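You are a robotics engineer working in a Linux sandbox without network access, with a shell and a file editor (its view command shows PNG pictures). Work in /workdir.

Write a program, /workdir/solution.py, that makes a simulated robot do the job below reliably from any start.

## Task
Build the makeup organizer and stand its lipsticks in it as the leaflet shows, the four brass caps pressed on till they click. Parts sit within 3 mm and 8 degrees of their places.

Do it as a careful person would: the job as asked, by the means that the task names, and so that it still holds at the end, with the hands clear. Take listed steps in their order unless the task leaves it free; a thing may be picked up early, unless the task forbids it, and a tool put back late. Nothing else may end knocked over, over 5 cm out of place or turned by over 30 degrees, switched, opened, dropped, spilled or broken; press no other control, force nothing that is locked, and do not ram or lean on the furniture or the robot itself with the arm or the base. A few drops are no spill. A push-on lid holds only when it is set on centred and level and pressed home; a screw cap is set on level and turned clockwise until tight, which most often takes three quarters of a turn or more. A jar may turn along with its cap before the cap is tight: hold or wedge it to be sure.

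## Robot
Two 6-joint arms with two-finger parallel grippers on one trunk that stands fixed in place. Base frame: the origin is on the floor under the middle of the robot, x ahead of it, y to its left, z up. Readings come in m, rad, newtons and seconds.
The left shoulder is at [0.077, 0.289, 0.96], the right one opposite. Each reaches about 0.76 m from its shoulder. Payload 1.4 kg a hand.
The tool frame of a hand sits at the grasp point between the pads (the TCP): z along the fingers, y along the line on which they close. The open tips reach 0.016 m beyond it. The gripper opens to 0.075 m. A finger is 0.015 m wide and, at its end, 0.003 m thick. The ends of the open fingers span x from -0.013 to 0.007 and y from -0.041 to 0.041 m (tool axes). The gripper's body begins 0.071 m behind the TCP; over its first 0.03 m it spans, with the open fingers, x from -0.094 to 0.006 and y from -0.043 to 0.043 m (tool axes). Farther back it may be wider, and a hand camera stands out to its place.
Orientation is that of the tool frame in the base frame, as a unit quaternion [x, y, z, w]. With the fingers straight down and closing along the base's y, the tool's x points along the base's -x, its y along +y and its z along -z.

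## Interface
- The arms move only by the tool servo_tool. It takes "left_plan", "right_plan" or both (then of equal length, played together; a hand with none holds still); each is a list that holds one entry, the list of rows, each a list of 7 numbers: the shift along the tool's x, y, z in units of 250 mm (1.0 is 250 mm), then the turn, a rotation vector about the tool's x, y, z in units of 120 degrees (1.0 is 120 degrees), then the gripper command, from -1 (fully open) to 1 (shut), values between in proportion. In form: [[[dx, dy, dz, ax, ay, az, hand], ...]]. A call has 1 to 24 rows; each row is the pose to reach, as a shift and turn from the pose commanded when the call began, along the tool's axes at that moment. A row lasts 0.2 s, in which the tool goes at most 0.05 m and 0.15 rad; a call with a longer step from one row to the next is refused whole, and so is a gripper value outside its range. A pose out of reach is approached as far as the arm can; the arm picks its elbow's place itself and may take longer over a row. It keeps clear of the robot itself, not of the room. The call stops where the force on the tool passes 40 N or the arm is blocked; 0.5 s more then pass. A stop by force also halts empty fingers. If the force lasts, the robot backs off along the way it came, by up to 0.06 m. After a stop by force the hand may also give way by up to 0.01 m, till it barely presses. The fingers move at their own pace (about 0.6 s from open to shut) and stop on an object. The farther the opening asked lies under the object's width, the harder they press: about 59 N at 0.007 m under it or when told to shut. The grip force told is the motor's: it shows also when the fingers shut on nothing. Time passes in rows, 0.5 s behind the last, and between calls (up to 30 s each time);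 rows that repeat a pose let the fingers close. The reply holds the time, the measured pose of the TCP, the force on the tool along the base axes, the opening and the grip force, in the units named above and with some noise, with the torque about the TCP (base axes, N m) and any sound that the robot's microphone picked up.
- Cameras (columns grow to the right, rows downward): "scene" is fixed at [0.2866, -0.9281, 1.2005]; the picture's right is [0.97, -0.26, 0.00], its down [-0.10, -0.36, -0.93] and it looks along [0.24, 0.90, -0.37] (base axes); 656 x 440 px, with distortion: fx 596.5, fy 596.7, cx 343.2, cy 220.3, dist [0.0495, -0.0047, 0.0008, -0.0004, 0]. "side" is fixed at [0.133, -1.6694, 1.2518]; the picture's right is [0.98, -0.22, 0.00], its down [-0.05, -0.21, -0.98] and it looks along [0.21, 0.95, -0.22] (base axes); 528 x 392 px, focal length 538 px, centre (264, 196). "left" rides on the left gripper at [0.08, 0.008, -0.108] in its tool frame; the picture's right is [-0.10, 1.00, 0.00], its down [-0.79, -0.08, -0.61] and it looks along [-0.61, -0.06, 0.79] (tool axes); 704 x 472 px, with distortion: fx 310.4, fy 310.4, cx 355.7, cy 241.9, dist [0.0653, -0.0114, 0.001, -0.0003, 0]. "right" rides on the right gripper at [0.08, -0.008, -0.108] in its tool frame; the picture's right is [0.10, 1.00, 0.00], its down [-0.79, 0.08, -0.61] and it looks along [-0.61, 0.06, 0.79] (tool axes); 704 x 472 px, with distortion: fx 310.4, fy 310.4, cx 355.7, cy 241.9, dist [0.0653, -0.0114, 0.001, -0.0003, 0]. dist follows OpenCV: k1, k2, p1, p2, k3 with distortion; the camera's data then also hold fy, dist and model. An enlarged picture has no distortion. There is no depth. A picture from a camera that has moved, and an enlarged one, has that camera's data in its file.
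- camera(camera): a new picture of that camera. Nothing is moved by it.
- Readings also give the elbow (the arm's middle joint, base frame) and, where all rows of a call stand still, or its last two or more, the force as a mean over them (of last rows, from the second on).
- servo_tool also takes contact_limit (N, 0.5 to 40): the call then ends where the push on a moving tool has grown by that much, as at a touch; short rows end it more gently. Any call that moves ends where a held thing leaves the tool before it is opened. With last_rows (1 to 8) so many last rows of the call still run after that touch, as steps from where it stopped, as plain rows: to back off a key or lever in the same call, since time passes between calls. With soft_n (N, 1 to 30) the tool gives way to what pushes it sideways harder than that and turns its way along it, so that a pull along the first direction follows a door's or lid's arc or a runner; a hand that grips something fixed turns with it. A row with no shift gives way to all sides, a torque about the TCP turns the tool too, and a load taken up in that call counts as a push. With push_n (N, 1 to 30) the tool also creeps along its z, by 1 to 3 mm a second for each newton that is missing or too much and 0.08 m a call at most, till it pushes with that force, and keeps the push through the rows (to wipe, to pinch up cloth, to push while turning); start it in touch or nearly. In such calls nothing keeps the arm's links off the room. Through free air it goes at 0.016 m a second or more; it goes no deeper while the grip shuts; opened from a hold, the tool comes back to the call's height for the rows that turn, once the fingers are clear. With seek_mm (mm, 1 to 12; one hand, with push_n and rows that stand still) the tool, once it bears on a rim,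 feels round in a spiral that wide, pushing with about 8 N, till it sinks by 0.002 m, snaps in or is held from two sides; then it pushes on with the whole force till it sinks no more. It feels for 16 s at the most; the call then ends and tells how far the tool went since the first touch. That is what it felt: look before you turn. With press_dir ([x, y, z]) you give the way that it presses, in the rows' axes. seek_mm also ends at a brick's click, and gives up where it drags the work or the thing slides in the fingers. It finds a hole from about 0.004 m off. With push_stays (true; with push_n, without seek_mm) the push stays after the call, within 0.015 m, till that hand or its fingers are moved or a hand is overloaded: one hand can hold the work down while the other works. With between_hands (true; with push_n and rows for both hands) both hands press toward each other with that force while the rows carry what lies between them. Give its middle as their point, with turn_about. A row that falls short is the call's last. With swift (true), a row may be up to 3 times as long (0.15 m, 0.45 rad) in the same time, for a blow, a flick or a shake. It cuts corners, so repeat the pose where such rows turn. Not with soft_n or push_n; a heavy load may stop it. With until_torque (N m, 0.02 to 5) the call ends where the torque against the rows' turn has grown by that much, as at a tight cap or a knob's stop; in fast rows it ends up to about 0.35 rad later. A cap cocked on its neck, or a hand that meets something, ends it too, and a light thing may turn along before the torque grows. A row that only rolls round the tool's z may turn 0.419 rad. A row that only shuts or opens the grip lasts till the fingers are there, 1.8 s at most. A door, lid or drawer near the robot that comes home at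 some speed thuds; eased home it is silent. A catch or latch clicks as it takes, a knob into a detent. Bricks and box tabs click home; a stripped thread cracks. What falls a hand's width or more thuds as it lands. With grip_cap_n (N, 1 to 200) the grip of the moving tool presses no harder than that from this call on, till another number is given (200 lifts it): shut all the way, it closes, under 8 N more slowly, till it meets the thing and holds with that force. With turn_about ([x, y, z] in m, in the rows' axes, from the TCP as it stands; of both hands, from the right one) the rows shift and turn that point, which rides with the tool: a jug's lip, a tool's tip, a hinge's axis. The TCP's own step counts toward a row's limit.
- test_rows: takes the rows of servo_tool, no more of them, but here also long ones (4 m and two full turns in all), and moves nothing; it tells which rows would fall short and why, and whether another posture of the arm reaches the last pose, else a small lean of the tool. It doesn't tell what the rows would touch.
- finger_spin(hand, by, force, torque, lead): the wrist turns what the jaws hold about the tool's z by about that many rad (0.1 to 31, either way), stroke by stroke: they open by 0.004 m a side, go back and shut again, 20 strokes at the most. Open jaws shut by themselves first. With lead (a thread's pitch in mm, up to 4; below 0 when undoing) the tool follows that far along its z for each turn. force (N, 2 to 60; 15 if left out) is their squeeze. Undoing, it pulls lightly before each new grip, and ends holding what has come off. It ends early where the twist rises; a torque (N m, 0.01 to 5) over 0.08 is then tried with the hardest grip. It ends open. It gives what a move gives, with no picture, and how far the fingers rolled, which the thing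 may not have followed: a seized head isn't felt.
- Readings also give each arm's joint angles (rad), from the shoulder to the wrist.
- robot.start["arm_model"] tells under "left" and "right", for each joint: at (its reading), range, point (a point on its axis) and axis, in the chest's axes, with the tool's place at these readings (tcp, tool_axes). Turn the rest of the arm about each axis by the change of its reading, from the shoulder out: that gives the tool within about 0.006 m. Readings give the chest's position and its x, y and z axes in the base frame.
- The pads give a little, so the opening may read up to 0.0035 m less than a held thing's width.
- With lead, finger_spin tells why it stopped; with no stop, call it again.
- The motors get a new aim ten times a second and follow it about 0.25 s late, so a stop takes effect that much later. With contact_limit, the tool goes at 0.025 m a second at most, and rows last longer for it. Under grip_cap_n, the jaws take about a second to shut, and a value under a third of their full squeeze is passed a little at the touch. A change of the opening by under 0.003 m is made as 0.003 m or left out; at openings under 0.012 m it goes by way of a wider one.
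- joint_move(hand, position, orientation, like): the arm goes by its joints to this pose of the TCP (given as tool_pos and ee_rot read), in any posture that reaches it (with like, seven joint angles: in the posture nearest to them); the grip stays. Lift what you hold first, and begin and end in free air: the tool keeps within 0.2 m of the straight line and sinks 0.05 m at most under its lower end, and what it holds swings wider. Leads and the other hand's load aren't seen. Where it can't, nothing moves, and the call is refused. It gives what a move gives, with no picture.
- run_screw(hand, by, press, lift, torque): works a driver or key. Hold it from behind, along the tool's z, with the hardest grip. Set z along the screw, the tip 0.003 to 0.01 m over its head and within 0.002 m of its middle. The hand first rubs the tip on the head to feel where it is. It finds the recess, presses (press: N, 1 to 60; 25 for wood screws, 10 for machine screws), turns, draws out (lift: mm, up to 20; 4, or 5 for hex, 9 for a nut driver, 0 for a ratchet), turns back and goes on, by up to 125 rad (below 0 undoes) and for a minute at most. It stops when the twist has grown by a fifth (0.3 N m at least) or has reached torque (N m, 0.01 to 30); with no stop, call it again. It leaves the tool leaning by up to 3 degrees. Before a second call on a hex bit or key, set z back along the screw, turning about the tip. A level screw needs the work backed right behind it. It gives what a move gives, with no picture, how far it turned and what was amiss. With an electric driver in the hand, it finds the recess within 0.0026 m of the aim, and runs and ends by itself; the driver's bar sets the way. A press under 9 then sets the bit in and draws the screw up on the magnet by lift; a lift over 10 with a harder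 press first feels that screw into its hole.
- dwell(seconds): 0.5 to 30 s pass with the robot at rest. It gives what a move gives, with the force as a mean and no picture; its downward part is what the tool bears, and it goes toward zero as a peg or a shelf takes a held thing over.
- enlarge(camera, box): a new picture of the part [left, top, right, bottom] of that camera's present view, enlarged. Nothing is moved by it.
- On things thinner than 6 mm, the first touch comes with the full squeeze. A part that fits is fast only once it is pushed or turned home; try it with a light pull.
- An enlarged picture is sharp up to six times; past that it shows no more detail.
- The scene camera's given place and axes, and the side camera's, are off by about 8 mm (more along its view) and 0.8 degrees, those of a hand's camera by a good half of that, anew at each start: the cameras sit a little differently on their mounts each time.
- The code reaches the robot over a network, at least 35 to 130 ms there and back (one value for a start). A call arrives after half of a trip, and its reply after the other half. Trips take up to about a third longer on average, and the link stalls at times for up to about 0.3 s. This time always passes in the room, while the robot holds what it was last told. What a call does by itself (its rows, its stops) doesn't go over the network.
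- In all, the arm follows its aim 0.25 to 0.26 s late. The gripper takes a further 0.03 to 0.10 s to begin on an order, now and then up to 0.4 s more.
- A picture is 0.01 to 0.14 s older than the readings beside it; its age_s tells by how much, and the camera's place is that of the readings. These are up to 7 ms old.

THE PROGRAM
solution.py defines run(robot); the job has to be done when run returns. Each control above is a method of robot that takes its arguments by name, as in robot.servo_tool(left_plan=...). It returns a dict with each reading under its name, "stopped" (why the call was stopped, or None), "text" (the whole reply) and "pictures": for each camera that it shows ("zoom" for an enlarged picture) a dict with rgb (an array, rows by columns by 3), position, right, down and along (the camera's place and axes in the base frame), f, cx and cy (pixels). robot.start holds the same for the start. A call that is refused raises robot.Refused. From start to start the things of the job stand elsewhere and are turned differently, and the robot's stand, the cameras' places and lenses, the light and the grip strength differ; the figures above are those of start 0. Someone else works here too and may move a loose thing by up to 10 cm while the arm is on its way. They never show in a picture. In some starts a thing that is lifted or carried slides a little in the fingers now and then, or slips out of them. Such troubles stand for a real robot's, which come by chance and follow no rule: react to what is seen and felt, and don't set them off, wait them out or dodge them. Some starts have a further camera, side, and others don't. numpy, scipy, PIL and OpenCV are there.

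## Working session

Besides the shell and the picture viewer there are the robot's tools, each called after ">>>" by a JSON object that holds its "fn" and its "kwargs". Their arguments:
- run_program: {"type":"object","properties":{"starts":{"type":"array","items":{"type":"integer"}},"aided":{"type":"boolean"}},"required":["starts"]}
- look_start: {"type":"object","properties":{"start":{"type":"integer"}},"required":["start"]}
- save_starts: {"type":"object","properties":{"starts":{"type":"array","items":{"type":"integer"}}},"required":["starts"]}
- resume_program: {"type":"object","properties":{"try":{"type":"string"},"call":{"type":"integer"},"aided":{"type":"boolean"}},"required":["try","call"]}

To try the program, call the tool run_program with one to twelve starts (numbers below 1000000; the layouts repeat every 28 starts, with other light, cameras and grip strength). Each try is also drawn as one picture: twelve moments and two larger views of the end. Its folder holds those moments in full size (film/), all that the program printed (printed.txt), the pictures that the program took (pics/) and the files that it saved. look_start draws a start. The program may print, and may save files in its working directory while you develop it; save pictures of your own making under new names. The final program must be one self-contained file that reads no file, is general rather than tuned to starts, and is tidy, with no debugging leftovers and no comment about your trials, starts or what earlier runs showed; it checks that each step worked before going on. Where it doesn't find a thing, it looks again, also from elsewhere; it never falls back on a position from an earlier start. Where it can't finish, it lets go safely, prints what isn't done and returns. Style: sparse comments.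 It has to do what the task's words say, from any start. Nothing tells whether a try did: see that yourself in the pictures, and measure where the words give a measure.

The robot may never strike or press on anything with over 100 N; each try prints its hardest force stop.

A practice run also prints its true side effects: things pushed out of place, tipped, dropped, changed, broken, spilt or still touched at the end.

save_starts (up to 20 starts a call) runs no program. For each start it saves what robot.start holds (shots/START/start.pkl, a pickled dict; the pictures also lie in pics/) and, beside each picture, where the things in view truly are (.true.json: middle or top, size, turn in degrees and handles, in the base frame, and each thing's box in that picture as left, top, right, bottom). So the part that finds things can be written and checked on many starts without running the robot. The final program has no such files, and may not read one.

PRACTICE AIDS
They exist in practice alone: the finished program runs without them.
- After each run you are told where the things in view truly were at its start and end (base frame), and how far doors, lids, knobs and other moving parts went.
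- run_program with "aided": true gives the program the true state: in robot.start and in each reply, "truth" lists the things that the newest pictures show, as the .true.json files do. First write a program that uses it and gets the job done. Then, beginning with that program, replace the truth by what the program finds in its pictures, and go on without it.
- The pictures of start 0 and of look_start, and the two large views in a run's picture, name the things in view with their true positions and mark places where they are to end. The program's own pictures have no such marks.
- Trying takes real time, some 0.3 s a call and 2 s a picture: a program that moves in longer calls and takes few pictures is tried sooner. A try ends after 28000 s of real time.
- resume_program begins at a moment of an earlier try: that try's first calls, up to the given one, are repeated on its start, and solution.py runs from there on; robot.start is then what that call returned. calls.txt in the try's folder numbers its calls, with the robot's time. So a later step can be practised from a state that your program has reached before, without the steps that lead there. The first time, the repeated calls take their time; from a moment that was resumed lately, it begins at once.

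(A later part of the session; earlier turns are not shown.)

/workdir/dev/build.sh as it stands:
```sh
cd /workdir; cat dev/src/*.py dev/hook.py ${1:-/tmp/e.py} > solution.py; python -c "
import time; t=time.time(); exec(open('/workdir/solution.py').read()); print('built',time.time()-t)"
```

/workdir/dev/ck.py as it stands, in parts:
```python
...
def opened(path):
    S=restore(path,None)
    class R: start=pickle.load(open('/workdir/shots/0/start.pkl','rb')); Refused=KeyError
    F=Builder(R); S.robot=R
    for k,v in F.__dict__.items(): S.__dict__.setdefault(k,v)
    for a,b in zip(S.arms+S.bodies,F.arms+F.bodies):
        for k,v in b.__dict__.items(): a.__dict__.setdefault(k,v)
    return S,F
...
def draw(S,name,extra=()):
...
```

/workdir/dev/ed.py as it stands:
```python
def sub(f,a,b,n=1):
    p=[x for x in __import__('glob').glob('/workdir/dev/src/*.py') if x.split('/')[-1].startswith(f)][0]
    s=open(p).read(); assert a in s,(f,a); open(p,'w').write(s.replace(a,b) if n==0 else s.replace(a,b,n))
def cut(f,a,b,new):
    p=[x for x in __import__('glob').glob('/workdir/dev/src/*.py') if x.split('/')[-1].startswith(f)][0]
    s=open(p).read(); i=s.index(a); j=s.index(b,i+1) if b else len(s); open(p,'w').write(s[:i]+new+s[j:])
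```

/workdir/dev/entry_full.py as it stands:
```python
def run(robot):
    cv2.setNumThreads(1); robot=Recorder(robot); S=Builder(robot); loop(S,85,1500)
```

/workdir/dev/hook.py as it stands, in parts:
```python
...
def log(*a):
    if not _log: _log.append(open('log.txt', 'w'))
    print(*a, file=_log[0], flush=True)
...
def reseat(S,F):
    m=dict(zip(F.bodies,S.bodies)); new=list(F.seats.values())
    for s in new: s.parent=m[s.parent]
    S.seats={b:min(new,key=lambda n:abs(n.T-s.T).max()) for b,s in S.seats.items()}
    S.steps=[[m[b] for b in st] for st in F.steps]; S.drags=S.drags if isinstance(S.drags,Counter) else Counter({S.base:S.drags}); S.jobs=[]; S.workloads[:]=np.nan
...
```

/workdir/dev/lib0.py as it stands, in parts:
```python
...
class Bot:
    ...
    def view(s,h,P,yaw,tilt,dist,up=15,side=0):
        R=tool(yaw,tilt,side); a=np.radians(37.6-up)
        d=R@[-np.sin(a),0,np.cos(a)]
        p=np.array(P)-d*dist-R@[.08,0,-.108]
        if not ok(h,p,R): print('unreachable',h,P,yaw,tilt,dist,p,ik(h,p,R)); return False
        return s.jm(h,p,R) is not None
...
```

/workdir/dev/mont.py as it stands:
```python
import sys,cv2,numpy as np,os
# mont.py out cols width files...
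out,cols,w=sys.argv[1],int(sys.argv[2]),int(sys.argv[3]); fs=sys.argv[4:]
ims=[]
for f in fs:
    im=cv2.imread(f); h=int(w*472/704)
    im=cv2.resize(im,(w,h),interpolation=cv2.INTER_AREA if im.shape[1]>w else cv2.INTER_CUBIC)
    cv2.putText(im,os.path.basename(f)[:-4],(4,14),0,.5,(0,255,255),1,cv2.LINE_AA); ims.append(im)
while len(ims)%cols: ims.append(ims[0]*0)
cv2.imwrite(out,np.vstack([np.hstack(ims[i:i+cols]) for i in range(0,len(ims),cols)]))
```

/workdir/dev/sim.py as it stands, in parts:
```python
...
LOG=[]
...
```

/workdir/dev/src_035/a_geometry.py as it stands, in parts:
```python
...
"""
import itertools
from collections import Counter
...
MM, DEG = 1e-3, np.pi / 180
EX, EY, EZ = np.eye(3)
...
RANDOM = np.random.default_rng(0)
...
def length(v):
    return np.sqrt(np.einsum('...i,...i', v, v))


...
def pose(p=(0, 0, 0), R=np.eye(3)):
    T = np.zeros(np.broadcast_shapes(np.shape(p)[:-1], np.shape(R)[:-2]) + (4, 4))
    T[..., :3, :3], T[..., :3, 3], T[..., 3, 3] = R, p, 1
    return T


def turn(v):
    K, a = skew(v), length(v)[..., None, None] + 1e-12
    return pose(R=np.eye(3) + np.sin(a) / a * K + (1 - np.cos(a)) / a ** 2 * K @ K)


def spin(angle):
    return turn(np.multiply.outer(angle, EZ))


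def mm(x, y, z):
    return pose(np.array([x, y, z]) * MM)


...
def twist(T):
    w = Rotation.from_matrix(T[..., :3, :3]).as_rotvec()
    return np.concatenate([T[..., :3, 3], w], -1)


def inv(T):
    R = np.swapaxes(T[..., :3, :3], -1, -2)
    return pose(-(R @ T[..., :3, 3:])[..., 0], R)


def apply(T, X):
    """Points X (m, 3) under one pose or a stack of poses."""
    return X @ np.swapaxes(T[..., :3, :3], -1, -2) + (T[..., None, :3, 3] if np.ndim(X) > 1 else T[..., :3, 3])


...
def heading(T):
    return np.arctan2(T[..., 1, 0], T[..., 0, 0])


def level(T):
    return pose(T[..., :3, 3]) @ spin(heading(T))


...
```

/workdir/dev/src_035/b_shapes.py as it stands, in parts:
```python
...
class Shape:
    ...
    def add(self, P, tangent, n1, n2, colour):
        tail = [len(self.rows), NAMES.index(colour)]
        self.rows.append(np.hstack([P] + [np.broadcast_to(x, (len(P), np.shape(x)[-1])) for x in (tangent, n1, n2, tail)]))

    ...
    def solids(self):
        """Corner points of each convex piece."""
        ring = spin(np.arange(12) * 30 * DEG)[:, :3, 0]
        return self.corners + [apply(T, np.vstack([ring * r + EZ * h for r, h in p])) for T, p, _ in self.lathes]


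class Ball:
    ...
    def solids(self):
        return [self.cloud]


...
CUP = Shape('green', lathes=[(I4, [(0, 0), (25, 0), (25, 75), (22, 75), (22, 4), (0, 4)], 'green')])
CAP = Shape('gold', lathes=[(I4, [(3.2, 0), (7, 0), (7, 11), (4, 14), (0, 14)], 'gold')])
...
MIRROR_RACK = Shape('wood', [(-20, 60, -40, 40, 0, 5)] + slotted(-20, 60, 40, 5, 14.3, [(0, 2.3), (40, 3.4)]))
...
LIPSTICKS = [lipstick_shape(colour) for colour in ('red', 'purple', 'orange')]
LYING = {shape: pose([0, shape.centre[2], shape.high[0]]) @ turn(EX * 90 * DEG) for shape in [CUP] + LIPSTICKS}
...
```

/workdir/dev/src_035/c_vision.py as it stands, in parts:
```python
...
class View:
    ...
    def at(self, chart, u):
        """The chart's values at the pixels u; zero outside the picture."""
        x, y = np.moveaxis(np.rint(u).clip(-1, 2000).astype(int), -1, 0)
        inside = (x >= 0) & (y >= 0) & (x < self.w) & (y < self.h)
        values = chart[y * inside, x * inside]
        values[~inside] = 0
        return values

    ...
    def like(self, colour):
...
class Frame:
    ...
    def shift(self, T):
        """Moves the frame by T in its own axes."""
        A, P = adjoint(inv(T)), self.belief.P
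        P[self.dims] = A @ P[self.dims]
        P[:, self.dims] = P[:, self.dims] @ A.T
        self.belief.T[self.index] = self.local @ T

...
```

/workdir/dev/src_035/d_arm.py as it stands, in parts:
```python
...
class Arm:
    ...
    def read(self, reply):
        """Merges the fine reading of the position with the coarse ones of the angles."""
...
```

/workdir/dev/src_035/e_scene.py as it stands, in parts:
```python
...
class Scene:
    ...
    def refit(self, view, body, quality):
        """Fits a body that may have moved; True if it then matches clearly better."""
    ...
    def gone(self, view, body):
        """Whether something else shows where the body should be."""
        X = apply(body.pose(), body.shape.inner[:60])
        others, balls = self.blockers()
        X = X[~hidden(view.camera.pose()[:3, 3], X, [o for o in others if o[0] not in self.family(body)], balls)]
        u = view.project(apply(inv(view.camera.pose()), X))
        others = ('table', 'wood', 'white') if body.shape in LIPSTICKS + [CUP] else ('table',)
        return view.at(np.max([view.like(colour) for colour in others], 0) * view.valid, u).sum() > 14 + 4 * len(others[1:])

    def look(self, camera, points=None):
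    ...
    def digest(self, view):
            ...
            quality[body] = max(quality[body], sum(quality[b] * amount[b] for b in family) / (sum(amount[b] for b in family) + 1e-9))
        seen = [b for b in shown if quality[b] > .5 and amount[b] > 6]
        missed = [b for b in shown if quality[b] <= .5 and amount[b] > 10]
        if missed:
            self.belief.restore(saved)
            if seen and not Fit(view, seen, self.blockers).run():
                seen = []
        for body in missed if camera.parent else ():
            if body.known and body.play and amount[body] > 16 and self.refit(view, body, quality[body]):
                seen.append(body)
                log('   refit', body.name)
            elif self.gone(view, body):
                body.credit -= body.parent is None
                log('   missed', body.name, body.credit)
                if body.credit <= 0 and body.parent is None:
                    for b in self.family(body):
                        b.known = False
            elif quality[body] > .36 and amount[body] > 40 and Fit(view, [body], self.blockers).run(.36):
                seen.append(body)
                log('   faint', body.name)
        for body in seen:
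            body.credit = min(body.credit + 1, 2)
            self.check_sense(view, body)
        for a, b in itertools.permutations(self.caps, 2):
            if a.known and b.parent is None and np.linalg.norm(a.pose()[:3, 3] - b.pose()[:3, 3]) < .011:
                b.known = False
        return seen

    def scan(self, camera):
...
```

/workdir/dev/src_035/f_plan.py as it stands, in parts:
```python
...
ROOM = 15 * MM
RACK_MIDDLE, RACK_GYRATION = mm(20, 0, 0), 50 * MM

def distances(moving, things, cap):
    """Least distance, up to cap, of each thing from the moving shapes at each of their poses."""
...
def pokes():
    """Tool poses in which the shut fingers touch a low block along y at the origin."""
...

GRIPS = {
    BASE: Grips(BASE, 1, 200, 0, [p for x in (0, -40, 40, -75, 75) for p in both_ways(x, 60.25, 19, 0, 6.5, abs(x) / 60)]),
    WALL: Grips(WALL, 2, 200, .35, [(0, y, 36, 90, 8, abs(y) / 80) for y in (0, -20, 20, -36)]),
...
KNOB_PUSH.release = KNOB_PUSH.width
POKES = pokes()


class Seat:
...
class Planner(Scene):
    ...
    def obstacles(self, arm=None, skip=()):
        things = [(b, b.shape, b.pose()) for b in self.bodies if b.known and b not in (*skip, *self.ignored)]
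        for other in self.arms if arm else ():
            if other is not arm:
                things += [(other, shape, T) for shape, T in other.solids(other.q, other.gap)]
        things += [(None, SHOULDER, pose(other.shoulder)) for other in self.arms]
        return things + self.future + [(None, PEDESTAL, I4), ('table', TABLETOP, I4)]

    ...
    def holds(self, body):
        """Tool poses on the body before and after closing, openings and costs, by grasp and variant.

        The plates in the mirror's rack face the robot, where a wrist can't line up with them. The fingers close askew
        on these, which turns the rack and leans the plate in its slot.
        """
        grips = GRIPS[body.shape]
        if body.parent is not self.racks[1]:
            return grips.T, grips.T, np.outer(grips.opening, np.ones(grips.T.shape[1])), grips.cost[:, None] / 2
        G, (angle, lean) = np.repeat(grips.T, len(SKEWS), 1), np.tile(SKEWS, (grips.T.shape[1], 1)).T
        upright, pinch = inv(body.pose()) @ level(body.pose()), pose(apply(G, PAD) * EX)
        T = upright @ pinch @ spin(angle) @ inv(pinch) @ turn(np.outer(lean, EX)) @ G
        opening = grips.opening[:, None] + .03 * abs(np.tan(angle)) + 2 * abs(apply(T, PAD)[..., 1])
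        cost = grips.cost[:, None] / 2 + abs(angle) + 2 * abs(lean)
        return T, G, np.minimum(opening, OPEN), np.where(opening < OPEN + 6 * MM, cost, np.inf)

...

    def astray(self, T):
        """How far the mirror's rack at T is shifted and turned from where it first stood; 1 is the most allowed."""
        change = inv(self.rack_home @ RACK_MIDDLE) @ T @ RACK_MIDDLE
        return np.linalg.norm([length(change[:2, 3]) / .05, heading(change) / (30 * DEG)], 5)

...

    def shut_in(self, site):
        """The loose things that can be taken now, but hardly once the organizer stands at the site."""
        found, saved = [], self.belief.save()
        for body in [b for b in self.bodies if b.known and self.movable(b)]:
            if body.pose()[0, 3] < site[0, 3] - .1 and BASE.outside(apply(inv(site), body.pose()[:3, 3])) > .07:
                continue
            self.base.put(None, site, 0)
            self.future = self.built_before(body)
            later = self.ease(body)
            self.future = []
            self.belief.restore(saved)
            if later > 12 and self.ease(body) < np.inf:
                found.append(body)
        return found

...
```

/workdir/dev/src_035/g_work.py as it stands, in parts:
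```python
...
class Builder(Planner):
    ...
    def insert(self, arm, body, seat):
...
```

```bash
cd /workdir; python - <<'E'
import sys; sys.path.insert(0,'dev')
from ed import *
sub('e_','''        others = ('table', 'wood', 'white') if body.shape in LIPSTICKS + [CUP] else ('table',)
        return view.at(np.max([view.like(colour) for colour in others], 0) * view.valid, u).sum() > 14 + 4 * len(others[1:])
''','''        if body.shape not in LYING:
            return view.at(view.like('table') * view.valid, u).sum() > 14
        charts = [view.like(colour) for colour in ('table', 'wood', 'white')]
        charts += [view.like(shape.colour) - view.like(body.shape.colour) for shape in LIPSTICKS]
        return view.at(np.max(charts, 0) * view.valid, u).sum() > 22
''')
sub('e_','''            if body.known and body.play and amount[body] > 16 and self.refit(view, body, quality[body]):
''','''            # A small loose thing of which little shows is easily drawn onto its neighbour.
            small = body.parent is None and body.shape in (CAP, *LIPSTICKS)
            if body.known and body.play and amount[body] > 16 + 14 * small and self.refit(view, body, max(quality[body], .5 * small)):
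''')
sub('e_','''        for a, b in itertools.permutations(self.caps, 2):
            if a.known and b.parent is None and np.linalg.norm(a.pose()[:3, 3] - b.pose()[:3, 3]) < .011:
                b.known = False
        return seen
''','''        for a, b in itertools.permutations([b for b in self.caps + self.lipsticks if b.known], 2):
            apart = length((a.pose() - b.pose())[:3, 3]) > a.shape.high[0] + b.shape.high[0] - 3 * MM
            if not apart and b.parent is None and (a.known or a.shape is not CAP):
                b.known = False
        return [b for b in seen if b.known]
''')
E
sed -n 222,237p dev/src/b_shapes.py; ls runs/035_start175/ck*.pkl | sort -V | tail -8;  ls runs/033_start160/ck*.pkl | sort -V | tail -6; sed -n 1020,1080p runs/035_start175/log.txt | cut -c1-200
```

```text
LEAFLET.colour = 'paper'
FINGERS = {side: finger_shape(side) for side in (1, -1)}
FINGER_EDGES = finger_edges()
PALM = Shape('dark', bevel=0, hulls=[list(itertools.product(*box)) for box in (
    ((-94, 8), (-45, 45), (-84, -69)), ((-20, 8), (-42, 42), (-69, -56)), ((-78, -10), (-34, 34), (-170, -84)),
    ((-92, -70), (-22, 22), (-108, -84)), ((-10, 80), (-14, 14), (-124, -112)))]
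    + [[(x, y, z) for x, z in ((70, -115), (90, -100), (105, -120), (85, -135)) for y in (-21, 21)]])
PLATES = (WALL, LONG, SHORT, MIRROR)
LIPSTICKS = [lipstick_shape(colour) for colour in ('red', 'purple', 'orange')]
LYING = {shape: pose([0, shape.centre[2], shape.high[0]]) @ turn(EX * 90 * DEG) for shape in [CUP] + LIPSTICKS}
BALL = Ball()
TABLETOP = Shape('table', [(150, 1200, -1000, 1000, 700, 740)], pitch=500.)
PEDESTAL = Shape('dark', [(-100, 155, -500, 500, 700, 900), (-100, 140, -400, 400, 900, 920)], pitch=15.)
SHOULDER = Shape('dark', [(-80, 65, -60, 60, -60, 40)], pitch=15.)


runs/035_start175/ck872.pkl
runs/035_start175/ck885.pkl
runs/035_start175/ck895.pkl
runs/035_start175/ck903.pkl
runs/035_start175/ck915.pkl
runs/035_start175/ck945.pkl
runs/035_start175/ck948.pkl
runs/035_start175/ck954.pkl
runs/033_start160/ck894.pkl
runs/033_start160/ck908.pkl
runs/033_start160/ck920.pkl
runs/033_start160/ck933.pkl
runs/033_start160/ck948.pkl
runs/033_start160/ck957.pkl
   passed 2 [ 0.37  1.32  6.24  0.17 -0.03  0.12]
     drive [0. 0. 3. 0. 0. 0.] [ 0.14 -0.3   3.15 -0.05  0.   -0.08]
   passed 2 [ 0.14 -0.3   3.15 -0.05  0.   -0.08]
  look left deck 0.79/252 mirror r 0.80/143 short di 0.81/60 short di 0.77/41 long div 0.92/7 mirror 0.83/131 red lips 0.63/66 purple l 0.52/78 orange l 0.60/84 cap 0.61/40 cap 0.61/37
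  picture 847
placed red lipstick [ 1.22 -0.36  0.01 -0.15  0.05  0.  ]
CHECKPOINT 847  cpu 387 rss 351
  look right mirror r 0.84/232
  picture 850
  look right mirror r 0.82/252
  picture 852
nudge right [-31.35 -17.3    7.47]
  look right base 0.74/175 deck 0.79/146 drawer 0.83/51 wall rac 0.89/129 mirror r 0.77/219 wall 0.15/34 long div 0.81/14 mirror 0.86/65 red lips 0.61/23 cap 0.72/21 cap 0.78/29
   refit wall
  picture 858
nudged [-30.75  -8.85   7.36] 2.240417717785592
CHECKPOINT 858  cpu 391 rss 351
  look right base 0.77/212 deck 1.00/1 mirror r 0.32/330 wall 0.55/15
   refit mirror rack
  picture 860
TROUBLE the mirror rack has moved 
  look right mirror r 0.75/120
  picture 862
  look right mirror r 0.60/44
  picture 864
nudge right [-25.97  -6.15  17.9 ]
  look right base 0.68/209 deck 0.75/151 drawer 0.82/50 wall rac 0.91/85 mirror r 0.21/194 wall 0.53/16 long div 0.92/15 mirror 0.89/71 red lips 0.57/28 cap 0.82/22 cap 0.75/32
   refit mirror rack
  picture 871
nudged [-33.87   2.35   3.31] 2.436334228340477
CHECKPOINT 871  cpu 396 rss 351
  look right mirror r 0.65/70
  picture 873
  look right mirror r 0.85/40
  picture 875
nudge right [-17.43   1.74  20.41]
  look right base 0.66/212 deck 0.72/150 drawer 0.79/44 wall rac 0.90/36 mirror r 0.23/199 wall 0.63/17 long div 0.83/18 mirror 0.79/72 red lips 0.57/29 cap 0.84/28 cap 0.72/33
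   refit mirror rack
  picture 884
nudged [-24.71   2.35  10.09] 2.3109175459121123
CHECKPOINT 884  cpu 401 rss 351
  look right base 0.70/248 deck 0.46/9 drawer 0.53/3 drawer 0.00/11 wall rac 0.71/184 mirror r 0.75/270 wall 0.77/3 wall 0.99/10 cap 0.82/11
  picture 886
  look right base 0.78/120 wall rac 0.66/211 mirror r 0.71/236 wall 0.98/2
  picture 888
nudge right [3.58 4.51 7.94]
  look right base 0.62/222 deck 0.77/181 drawer 0.39/38 wall rac 0.88/42 mirror r 0.77/183 wall 0.77/15 long div 0.76/11 mirror 0.92/62 red lips 0.51/20 cap 0.69/28 cap 0.73/33
  picture 894
nudged [-0.01  8.56  5.68] 2.3162406007180016
CHECKPOINT 894  cpu 411 rss 351
CHECKPOINT 894  cpu 413 rss 351
  look left base 0.69/226 deck 0.74/304 drawer 0.48/87 drawer 0.41/97 mirror r 0.90/182 wall 0.53/17 wall 0.68/17 wall 0.74/14 short di 0.43/20 short di 0.39/11 long div 0.23/22 mirror 0.34/10 cup 0.3
   faint drawer
   faint drawer
   faint cup
  picture 898
   inspected drawer 1 False [-3.69  0.57  2.5  -1.1   1.44 -1.67] [0.26 0.21 0.11 0.11 0.14 0.27]
   inspected drawer 1 True [ 0.57 -1.37 -0.3  -0.32 -1.63  0.1 ] [0.25 0.23 0.12 0.12 0.12 0.27]
  look left deck 0.65/414 wall rac 0.92/229 mirror r 0.69/113 short di 0.71/55 short di 0.66/64 long div 0.86/101 mirror 0.70/112 cup 0.51/99 red lips 0.41/50 purple l 0.76/42 orange l 0.69/40 cap 0.7
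   faint red lipstick
  picture 900
```

```bash
cd /workdir; cat > /tmp/t.py <<'E'
exec(open('dev/ck.py').read())
fs=[]
for k,(run,ck) in enumerate([('035_start175',848),('035_start175',895),('033_start160',894),('033_start160',948)]):
    import glob
    cks=sorted(int(p.split('ck')[-1][:-4]) for p in glob.glob(f'runs/{run}/ck*.pkl'))
    c=min(cks,key=lambda x:abs(x-ck))
    S,F=opened(f'runs/{run}/ck{c}.pkl'); reseat(S,F)
    draw(S,f'/tmp/d{k}.png',[apply(S.rack_home,MIRROR_RACK.hull)]); fs.append(cv2.imread(f'/tmp/d{k}.png')[150:800,:480])
    print(run,c,S.astray(S.racks[1].pose()),S.racks[1].pose()[:2,3],heading(S.racks[1].pose())/DEG,S.rack_home[:2,3],heading(S.rack_home)/DEG)
cv2.imwrite('/tmp/m.png',np.hstack(fs))
E
sh dev/build.sh dev/entry_full.py; python /tmp/t.py; grep -n "rack for\|dragged mirror\|plan mirror\|plan long\|now at" runs/035_start175/log.txt runs/033_start160/log.txt | cut -c1-220
```

```text
built 1.0048649311065674
035_start175 848 2.4855067689755956 [ 0.68 -0.09] -78.19929325839371 [ 0.6  -0.11] -4.16583548377083
035_start175 895 2.3162406007180016 [0.67 0.  ] -60.15871589594819 [ 0.6  -0.11] -4.16583548377083
033_start160 894 2.4063828107031773 [ 0.77 -0.25] -72.6335773873216 [ 0.75 -0.24] -0.4466738608342638
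033_start160 948 1.2561620740542163 [ 0.8  -0.26] -29.514908652661806 [ 0.75 -0.24] -0.4466738608342638
runs/035_start175/log.txt:201:now at [0.52 0.13 0.74] -142.89240008271193
runs/035_start175/log.txt:420:rack for cap now inf best 5.8 tried 9 of 551/1006 right [ 27.39   8.47 -28.  ] skew -16 []
runs/035_start175/log.txt:427:dragged mirror rack [ 3.03 -0.97 -0.69 -0.19 -0.22 -0.76]
runs/035_start175/log.txt:435:now at [ 0.64 -0.1   0.74] -30.789920285202477
runs/035_start175/log.txt:623:plan long divider right row 28 tilt 51 skew 0 -3 cost 3.0 1.2 4.1 seat []
runs/035_start175/log.txt:666:rack for short divider now inf best 40.0 tried 8 of 131/135
runs/035_start175/log.txt:688:rack for short divider now inf best 40.0 tried 8 of 131/135
runs/035_start175/log.txt:700:now at [0.46 0.06 0.74] 171.71320686885701
runs/035_start175/log.txt:861:plan mirror right row 25 tilt 51 skew -47 0 cost 2.0 0.6 2.6 seat []
runs/033_start160/log.txt:235:now at [ 0.48 -0.02  0.74] -94.65338133574824
runs/033_start160/log.txt:625:plan long divider right row 12 tilt 57 skew -56 11 cost 6.1 1.0 7.0 seat []
runs/033_start160/log.txt:676:plan long divider left row 7 tilt 35 skew 0 0 cost 0.4 0.7 1.1 seat []
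runs/033_start160/log.txt:688:plan long divider right row 8 tilt 42 skew 0 0 cost 0.6 0.5 1.1 seat []
runs/033_start160/log.txt:890:plan mirror right row 157 tilt 61 skew -16 10 cost 1.9 1.4 3.4 seat []
```

View /tmp/m.png

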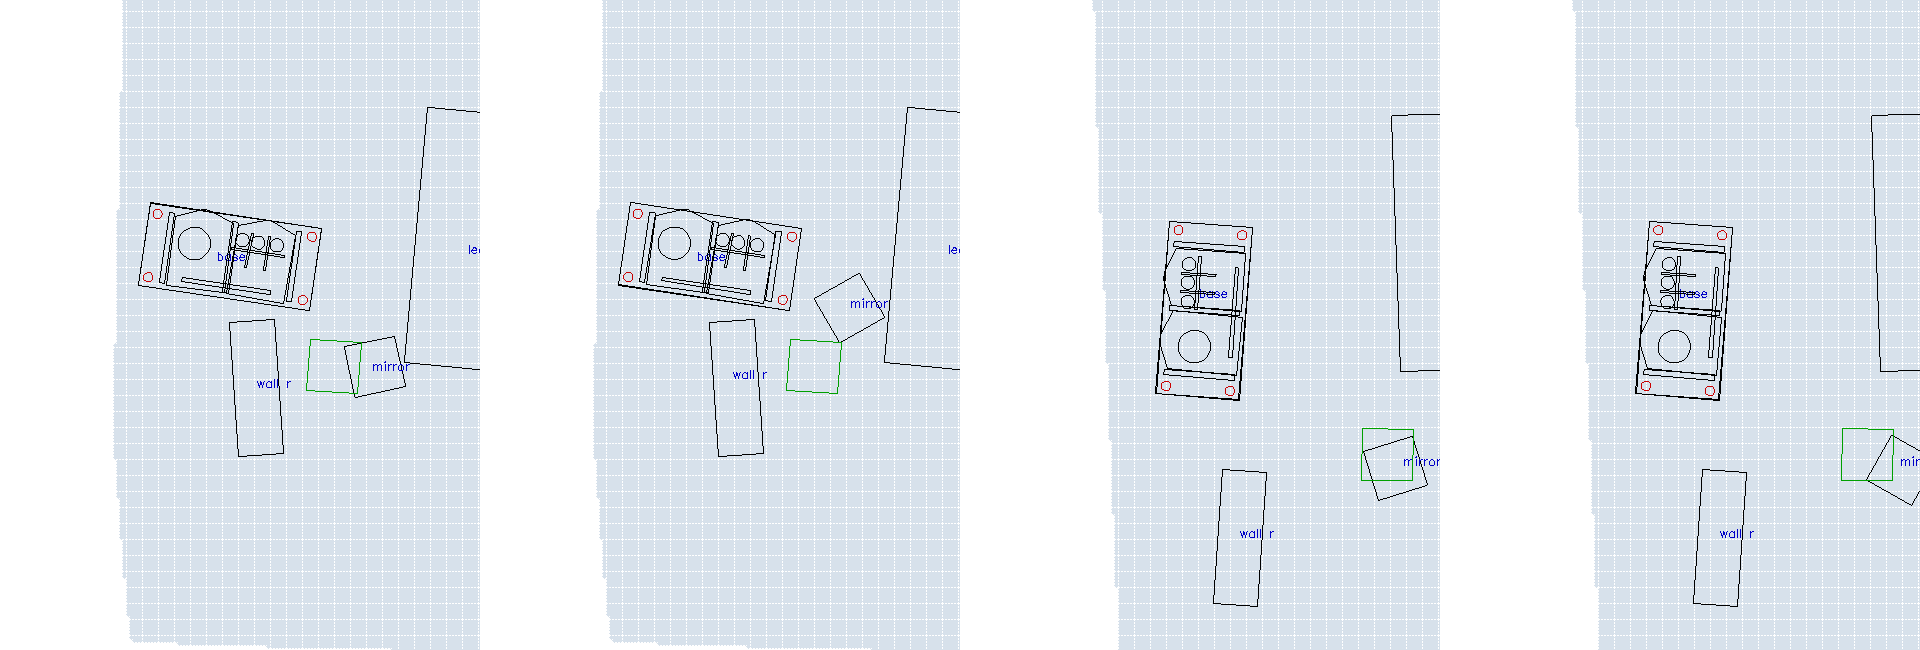

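```bash
cd /workdir; python - <<'E'
import sys; sys.path.insert(0,'dev')
from ed import *
cut('f_','    def astray(self, T):','    def shut_in','''    def astray(self, T, norm=5):
        """How far the mirror's rack at T is shifted and turned from where it first stood; 1 is the most allowed."""
        change = inv(self.rack_home @ RACK_MIDDLE) @ T @ RACK_MIDDLE
        return np.linalg.norm([length(change[..., :2, 3]) / .05, heading(change) / (30 * DEG)], norm, 0)

    def poke(self, way, after):
        """An arm and its tool poses that take the shut fingertips along the way and the rack to the pose after, if any."""
        things = self.obstacles(None, [self.racks[1]])
        margins = np.array([[3 * MM if t[0] in ('table', *self.racks) else 12 * MM] for t in things])
        if distances([(MIRROR_RACK, after[None])], things[:-1], ROOM).min() < 5 * MM:
            return None
        for arm in self.arms[::1 if after[1, 3] > 0 else -1]:
            effort = self.effort(arm, way[1::2, None] @ POKES)[1].max(0) + 3 * (-POKES[:, 1, 2]).clip(0)
            tools = way[:, None] @ POKES[np.argsort(effort)[:min((effort < 8).sum(), 30)]]
            if tools.size:
                q, effort = self.effort(arm, tools, True)
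                D = distances(arm.solids(q.reshape(-1, 6), np.zeros(effort.size)), things, ROOM)
                rows = np.flatnonzero((D.reshape(len(things), 4, -1).min(1) > margins).all(0) & (effort.max(0) < 8))
                if len(rows):
                    return arm, tools[:, rows[0]], after

    def plan_nudge(self):
        """The first of a series of pushes that takes the mirror's empty rack back toward where it first stood."""
        now, tried = self.racks[1].pose(), set()
        queue, best, choice = [(0, 0, 0, None, now, None)], self.astray(now) - .1, None
        while queue and best > .8 and len(tried) < 300:
            _, _, steps, way, now, first = heapq.heappop(queue)
            if steps:
                key = tuple(np.rint(np.r_[way[2, :2, 3] / .012, heading(way[2]) / .2, (way[3] - way[2])[:2, 3] / .012]))
                nudge = key not in tried and self.poke(way, now)
                tried.add(key)
                if not nudge:
                    continue
                first = first or nudge
                if self.astray(now) < best:
                    best, choice = self.astray(now), first
            for way, after in zip(now @ NUDGE_WAYS, now @ NUDGE_OUTCOMES):
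                heapq.heappush(queue, (self.astray(after, 2) + .2 * steps, RANDOM.random(), steps + 1, way, after, first))
        log('nudges: tried', len(tried), 'best %.2f' % best)
        return choice

''')
sub('f_','''GRIPS = {
''','''def nudges():
    """Ways of the fingertips against the mirror's rack, in its frame, and where each leaves it."""
    for side, spot, slant, stroke in itertools.product(range(4), (-1, 0, 1), (-25, 0, 25), (.018, .034)):
        face = RACK_MIDDLE @ spin(side * 90 * DEG)
        push = face @ mm(26 * spot, -40, 0) @ spin(slant * DEG)
        middle = (inv(push) @ RACK_MIDDLE)[:3, 3]
        share = stroke / (middle[0] ** 2 + RACK_GYRATION ** 2)
        way = face @ mm(31 * spot, -40, 0) @ pose([[0, -.01, .04], [0, -.01, 0], [0, 0, 0], spin(slant * DEG)[:3, 1] * stroke])
        yield way, push @ pose(middle + EY * share * RACK_GYRATION ** 2) @ spin(-share * middle[0]) @ pose(-middle) @ inv(push)


GRIPS = {
''')
sub('f_','POKES = pokes()\n','POKES = pokes()\nNUDGE_WAYS, NUDGE_OUTCOMES = map(np.array, zip(*nudges()))\n')
sub('f_','mm(20, 0, 0), 50 * MM','mm(20, 0, 0), 57 * MM')
sub('a_','import itertools','import heapq\nimport itertools')
sub('f_','''        cost = grips.cost[:, None] / 2 + abs(angle) + 2 * abs(lean)
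''','''        swung = level(body.pose() @ T @ inv(G)) @ inv(level(body.pose())) @ body.parent.pose()
        cost = grips.cost[:, None] / 2 + abs(angle) + 2 * abs(lean) + (self.astray(swung) - .9).clip(0)
''')
E
head -12 dev/src/a_geometry.py; grep -n "def level" -A6 dev/src/a_geometry.py; grep -n "def length" -A3 dev/src/a_geometry.py;  grep -n "def heading" -A3 dev/src/a_geometry.py
cat > /tmp/t.py <<'E'
exec(open('dev/ck.py').read())
import time,glob
rng=np.random.default_rng(0)
for k,(run,ck) in enumerate([('035_start175',848),('033_start160',894),('035_start175',895)]):
    cks=sorted(int(p.split('ck')[-1][:-4]) for p in glob.glob(f'runs/{run}/ck*.pkl'))
    c=min(cks,key=lambda x:abs(x-ck))
    S,F=opened(f'runs/{run}/ck{c}.pkl'); reseat(S,F); r=S.racks[1]
    for n in range(10):
        if S.astray(r.pose())<.88: break
        t=time.time(); LOG.clear(); g=S.plan_nudge()
        if not g: print('none',LOG); break
        d=twist(inv(r.pose()@RACK_MIDDLE)@g[2]@RACK_MIDDLE)*[1,1,0,0,0,rng.uniform(.7,1.1)]+rng.normal(size=6)*[.003,.003,0,0,0,0]
        r.shift(RACK_MIDDLE@pose(d[:3])@turn(d[3:])@inv(RACK_MIDDLE))
        print(run,g[0].name,'%.1fs'%(time.time()-t),LOG,np.round(r.pose()[:2,3],3),round(heading(r.pose())/DEG),round(S.astray(r.pose()),2))
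E
sh dev/build.sh dev/entry_full.py; python /tmp/t.py
```

```text
"""Builds the makeup organizer of the leaflet and stands the lipsticks in it.

One Kalman filter holds the errors of the arms and cameras and the poses of all things. It is fed by fitting the
things' edges to the pictures. Grasps, regrasps and paths are planned on that model, and each step is checked in it.
"""
import heapq
import itertools
from collections import Counter

import cv2
import numpy as np
from scipy.spatial import ConvexHull
95:def level(T):
96-    return pose(T[..., :3, 3]) @ spin(heading(T))
97-
98-
99-def lifted(T, height):
100-    return pose(np.multiply.outer(height, EZ)) @ T
101-
32:def length(v):
33-    return np.sqrt(np.einsum('...i,...i', v, v))
34-
35-
91:def heading(T):
92-    return np.arctan2(T[..., 1, 0], T[..., 0, 0])
93-
94-
built 1.195678472518921
035_start175 right 34.8s ['nudges: tried 278 best 0.46'] [ 0.65 -0.08] -82 2.59
035_start175 right 0.6s ['nudges: tried 5 best 0.47'] [ 0.62 -0.07] -66 2.06
035_start175 right 0.2s ['nudges: tried 3 best 0.45'] [ 0.61 -0.1 ] -50 1.53
035_start175 right 0.1s ['nudges: tried 2 best 0.45'] [ 0.6  -0.08] -38 1.12
035_start175 right 0.1s ['nudges: tried 1 best 0.59'] [ 0.61 -0.1 ] -22 0.6
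033_start160 right 1.5s ['nudges: tried 300 best 1.10'] [ 0.77 -0.27] -59 1.97
033_start160 right 1.5s ['nudges: tried 300 best 1.10'] [ 0.79 -0.27] -44 1.51
033_start160 right 1.5s ['nudges: tried 300 best 1.18'] [ 0.79 -0.24] -40 1.35
033_start160 right 1.8s ['nudges: tried 300 best 1.17'] [ 0.8  -0.27] -26 1.29
none ['nudges: tried 300 best 1.19']
none ['nudges: tried 300 best 2.22']
```

```bash
cd /workdir; python - <<'E'
import sys; sys.path.insert(0,'dev')
from ed import *
sub('f_','(-1, 0, 1), (-25, 0, 25), (.018, .034))','(-1, -.5, 0, .5, 1), (-32, 0, 32), (.018, .034))')
sub('f_','len(tried) < 300','len(tried) < 400')
sub('f_','(effort < 8).sum(), 30)','(effort < 8).sum(), 20)')
E
sh dev/build.sh dev/entry_full.py; python /tmp/t.py; sed -n 437,520p runs/035_start165/log.txt | cut -c1-210
```

```text
built 1.814054012298584
035_start175 right 3.9s ['nudges: tried 39 best 0.47'] [ 0.65 -0.07] -79 2.49
035_start175 right 3.7s ['nudges: tried 17 best 0.59'] [ 0.62 -0.07] -68 2.12
035_start175 right 1.9s ['nudges: tried 9 best 0.59'] [ 0.63 -0.07] -51 1.57
035_start175 right 0.9s ['nudges: tried 5 best 0.60'] [ 0.63 -0.09] -39 1.16
035_start175 right 0.9s ['nudges: tried 4 best 0.67'] [ 0.62 -0.08] -23 0.66
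033_start160 right 2.5s ['nudges: tried 400 best 1.02'] [ 0.76 -0.27] -59 1.96
033_start160 right 3.0s ['nudges: tried 355 best 0.80'] [ 0.76 -0.24] -54 1.77
033_start160 right 0.4s ['nudges: tried 85 best 0.27'] [ 0.76 -0.27] -37 1.22
033_start160 right 0.0s ['nudges: tried 5 best 0.79'] [ 0.77 -0.25] -25 0.85
none ['nudges: tried 400 best 2.22']
plan cap right row 2 tilt 15 skew 0 0 cost 0.7 1.1 1.8 seat []
  look right base 1.00/7 wall rac 0.86/409 short di 0.81/47 red lips 0.52/42 purple l 0.63/85 cap 0.70/38
  picture 354
  look right wall rac 0.86/317 short di 0.80/49 red lips 0.50/31 purple l 0.51/108 cap 0.50/48
  picture 356
took cap miss 1.0 gap 13.1 59.8
   in hand [ 0.3   0.01 -0.02  0.   -0.08  0.01]
  look right base 1.00/7 wall rac 0.87/401 short di 0.89/88 red lips 0.57/44 purple l 0.64/82 cap 0.47/27
  picture 361
   in hand [ 0.27  0.01 -0.32  0.   -0.09  0.02]
  look right base 0.67/203 deck 0.60/230 drawer 0.80/18 drawer 0.55/53 wall rac 0.78/395 mirror r 0.88/18 short di 0.72/47 short di 0.17/2 red lips 0.75/111 purple l 0.59/83 cap 0.56/25 cap 0.76/20 cap 0.77/40
  picture 365
  look right base 0.96/74 deck 0.75/116 wall rac 0.65/133 cap 0.30/38
   refit cap
  picture 367
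   watch [ 1.11  0.44 20.43 -8.53  6.49  0.48] sd [0.23 0.17 1.46 0.72 1.05 4.07]
  look scene base 0.92/271 deck 0.77/299 drawer 0.25/12 wall rac 0.90/189 mirror r 0.68/81 wall 0.61/0 long div 0.67/128 red lips 0.73/121 cap 0.37/26 cap 0.72/47
  picture 368
   scene [ 1.11  0.44 20.43 -8.53  6.49  0.48] sd [0.23 0.17 1.46 0.72 1.05 4.07]
     drive [0.   0.   9.22 0.   0.   0.  ] [-0.   -0.49 17.03  0.01 -0.3   0.07]
     drive [ 0.01  1.01 12.03  0.    0.    0.  ] [-0.88  1.17 17.49  0.1  -0.37  0.35]
     drive [ 0.54  0.68 12.49  0.    0.    0.  ] [-0.47  0.96 17.04  0.03 -0.29  0.3 ]
     drive [ 2.25  0.12 12.49  0.    0.    0.  ] [-0.35  0.84 17.13  0.28 -0.11  0.28]
     drive [ 4.26 -0.47 12.49  0.    0.    0.  ] [ 0.32  0.61 17.88  0.8   0.39  0.28]
     drive [ 6.57 -1.12 12.49  0.    0.    0.  ] [ 0.34  0.79 17.61  0.88  0.44  0.28]
     drive [ 9.1  -2.06 12.49  0.    0.    0.  ] [ 1.8   0.9  18.72  1.56  1.02  0.32]
     drive [10.96 -4.42 12.49  0.    0.    0.  ] [ 2.67 -0.58 18.53  1.75  1.2   0.33]
     drive [ 1.18 -0.42 13.53  0.    0.    0.  ] [ 1.45 -1.22 17.06  0.28  0.31  0.02]
     drive [-0.54  0.12 13.53  0.    0.    0.  ] [ 1.25 -1.07 16.95 -0.02  0.1  -0.01]
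     drive [ 1.25 -1.07  8.95  0.    0.    0.  ] [ 1.17 -1.28 16.75  0.04  0.03  0.02]
     drive [ 1.71  0.12 11.75  0.    0.    0.  ] [ 1.88 -0.66 16.96  0.01 -0.07  0.06]
     drive [ 1.56 -2.13 11.96  0.    0.    0.  ] [ 1.44 -1.31 16.68  0.28  0.1   0.12]
     drive [ 1.41 -3.92 11.96  0.    0.    0.  ] [ 1.2  -1.55 16.88  0.42  0.17  0.16]
     drive [ 1.47 -6.02 11.96  0.    0.    0.  ] [ 0.94 -1.66 17.49  0.92  0.23 -0.02]
     drive [ 1.85 -8.39 11.96  0.    0.    0.  ] [ 1.45 -2.11 18.91  1.73  0.67 -0.03]
     drive [  1.49 -11.06  11.96   0.     0.     0.  ] [ 1.65 -3.16 18.35  1.74  0.75 -0.25]
     drive [ -0.59 -13.22  11.96   0.     0.     0.  ] [ 1.5  -3.55 18.59  2.01  0.89 -0.51]
     drive [ 1.42 -2.06 13.59  0.    0.    0.  ] [ 2.51 -2.29 18.22  0.34 -0.16 -0.06]
     drive [ 0.85 -0.35 13.59  0.    0.    0.  ] [ 2.39 -0.72 17.94  0.01 -0.39  0.04]
     drive [-0.14  1.5  13.59  0.    0.    0.  ] [ 1.66 -0.12 17.72 -0.14 -0.41  0.07]
     drive [-0.75  3.82 13.59  0.    0.    0.  ] [ 0.98  1.5  17.71 -0.18 -0.45  0.12]
   caught 2 [ 0.98  1.5  17.71 -0.18 -0.45  0.12]
  look right deck 0.93/77 wall rac 0.75/147 cap 0.26/43
  picture 395
  look right deck 0.86/169 wall rac 0.85/450 mirror r 0.74/143 short di 0.77/88 short di 0.80/81 long div 0.84/122 mirror 0.94/46 red lips 0.65/126 purple l 0.50/58 cap 0.60/25 cap 0.72/39
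  picture 396
   watch [ 0.35  1.53 18.72  3.16 -4.66  0.13] sd [0.2  0.28 1.75 1.17 0.92 4.18]
  look scene base 0.92/274 deck 0.80/336 drawer 0.29/16 wall rac 0.91/177 mirror r 0.73/75 long div 0.68/117 red lips 0.74/125 cap 0.50/23 cap 0.69/46
  picture 397
   cross scene True
   fixed [ 0.2   1.07 21.39  2.99 -4.84  0.13] sd [0.16 0.16 0.24 0.78 0.79 4.18]
   scene [ 0.2   1.07 21.39  2.99 -4.84  0.13] sd [0.16 0.16 0.24 0.78 0.79 4.18]
     drive [ 0.    0.   10.62  0.    0.    0.  ] [ 0.5   2.72 18.76  1.05 -0.34 -0.22]
     drive [ 0.23  1.24 13.76  0.    0.    0.  ] [ 0.52  2.95 18.92  0.9  -0.16 -0.25]
     drive [-0.09 -0.53 13.76  0.    0.    0.  ] [-0.09  2.84 18.76  0.89 -0.18 -0.1 ]
     drive [-0.02 -2.63 13.76  0.    0.    0.  ] [-0.43  2.56 18.86  1.52  0.05 -0.26]
     drive [ 0.38 -5.   13.76  0.    0.    0.  ] [ 0.05  1.08 18.96  1.57  0.12 -0.34]
     drive [ 0.25 -7.7  13.76  0.    0.    0.  ] [ 0.29 -3.98 17.39  1.11 -0.12 -0.27]
     drive [ 0.75 -2.55 12.39  0.    0.    0.  ] [ 0.89 -3.17 17.    0.48 -0.39 -0.23]
     drive [ 1.2  -0.81 12.39  0.    0.    0.  ] [ 0.81 -2.43 17.12  0.25 -0.34 -0.16]
     drive [ 1.83  1.19 12.39  0.    0.    0.  ] [ 0.45 -1.88 16.62  0.08 -0.34 -0.1 ]
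     drive [ 2.81  3.39 12.39  0.    0.    0.  ] [ 0.36 -1.6  16.54  0.04 -0.29 -0.02]
     drive [ 4.01  5.81 12.39  0.    0.    0.  ] [ 0.03 -1.24 16.81 -0.36 -0.48  0.13]
     drive [ 5.63  8.33 12.39  0.    0.    0.  ] [ 0.01 -0.88 16.55 -0.76 -0.51  0.4 ]
     drive [ 7.56 11.01 12.39  0.    0.    0.  ] [ 0.23 -0.36 16.07 -1.17 -0.49  0.64]
     drive [-0.96 -1.27 11.07  0.    0.    0.  ] [-0.33 -2.01 12.96 -0.36 -0.24 -0.29]
     drive [-0.33 -2.01  4.96  0.    0.    0.  ] [-0.3  -1.94 10.07  0.14  0.04 -0.21]
     drive [-0.33 -2.01  2.07  0.    0.    0.  ] [-0.34 -1.86 10.15  0.16  0.05 -0.21]
     drive [-0.25 -3.36  5.15  0.    0.    0.  ] [-0.34 -1.89 10.5   0.17  0.04 -0.13]
     drive [-1.37 -2.98  5.5   0.    0.    0.  ] [-1.11 -2.28 10.46  0.18  0.06 -0.09]
     drive [-2.46 -4.42  5.5   0.    0.    0.  ] [-1.75 -2.29 10.61  0.23  0.09 -0.04]
     drive [-3.3  -6.34  5.5   0.    0.    0.  ] [-2.09 -2.55 10.49  0.22  0.09 -0.03]
     drive [-4.03 -8.63  5.5   0.    0.    0.  ] [-2.18 -2.96 11.87  1.03  0.54 -0.11]
     drive [ -4.9  -11.18   5.5    0.     0.     0.  ] [-2.34 -3.3  12.03  1.17  0.44 -0.23]
     drive [ -5.75 -14.06   5.5    0.     0.     0.  ] [-2.65 -3.62 12.7   1.75  0.86 -0.38]
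     drive [ -5.74 -17.36   5.5    0.     0.     0.  ] [-2.62 -3.95 12.69  2.08  1.08 -0.38]
     drive [-1.52 -2.93  7.69  0.    0.    0.  ] [-1.44 -2.26 11.57  0.33 -0.13 -0.31]
     drive [-0.08 -1.86  7.69  0.    0.    0.  ] [-1.14 -2.33 10.93  0.2  -0.06 -0.27]
     drive [-1.14 -2.33  2.93  0.    0.    0.  ] [-0.87 -2.12 10.84  0.21 -0.05 -0.3 ]
     drive [-2.05 -3.05  5.84  0.    0.    0.  ] [-0.94 -2.03 10.97  0.2  -0.06 -0.26]
     drive [-3.05 -4.54  5.84  0.    0.    0.  ] [-2.21 -2.7  10.64  0.19 -0.06 -0.12]
     drive [-0.91 -3.44  5.64  0.    0.    0.  ] [-1.02 -2.24 10.63  0.26 -0.01 -0.21]
     drive [ 0.31 -4.77  5.64  0.    0.    0.  ] [-1.01 -2.25 11.33  0.62  0.22 -0.21]
     drive [ 1.73 -6.32  5.64  0.    0.    0.  ] [-0.95 -2.37 11.67  1.02  0.49 -0.21]
```

```bash
cd /workdir; ls runs/035_start165/o3[5-9]*; python dev/mont.py /tmp/m.png 3 640 runs/035_start165/o356.jpg runs/035_start165/o361.jpg runs/035_start165/o365.jpg runs/035_start165/o367.jpg runs/035_start165/o368.jpg runs/035_start165/o395.jpg; grep -h "plan cap" runs/03[2-5]*/log.txt | awk '{print $5,$7}' | sort | uniq -c | sort -k3 -n
```

```text
runs/035_start165/o354.jpg
runs/035_start165/o356.jpg
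runs/035_start165/o361.jpg
runs/035_start165/o365.jpg
runs/035_start165/o367.jpg
runs/035_start165/o368.jpg
runs/035_start165/o395.jpg
runs/035_start165/o396.jpg
runs/035_start165/o397.jpg
      5 3 0
     28 4 10
      1 2 15
     62 5 20
      1 1 28
     42 6 28
     22 7 35
     18 8 42
      2 9 47
      1 28 51
      6 10 51
      2 29 54
      3 11 54
      5 17 55
      2 35 56
```

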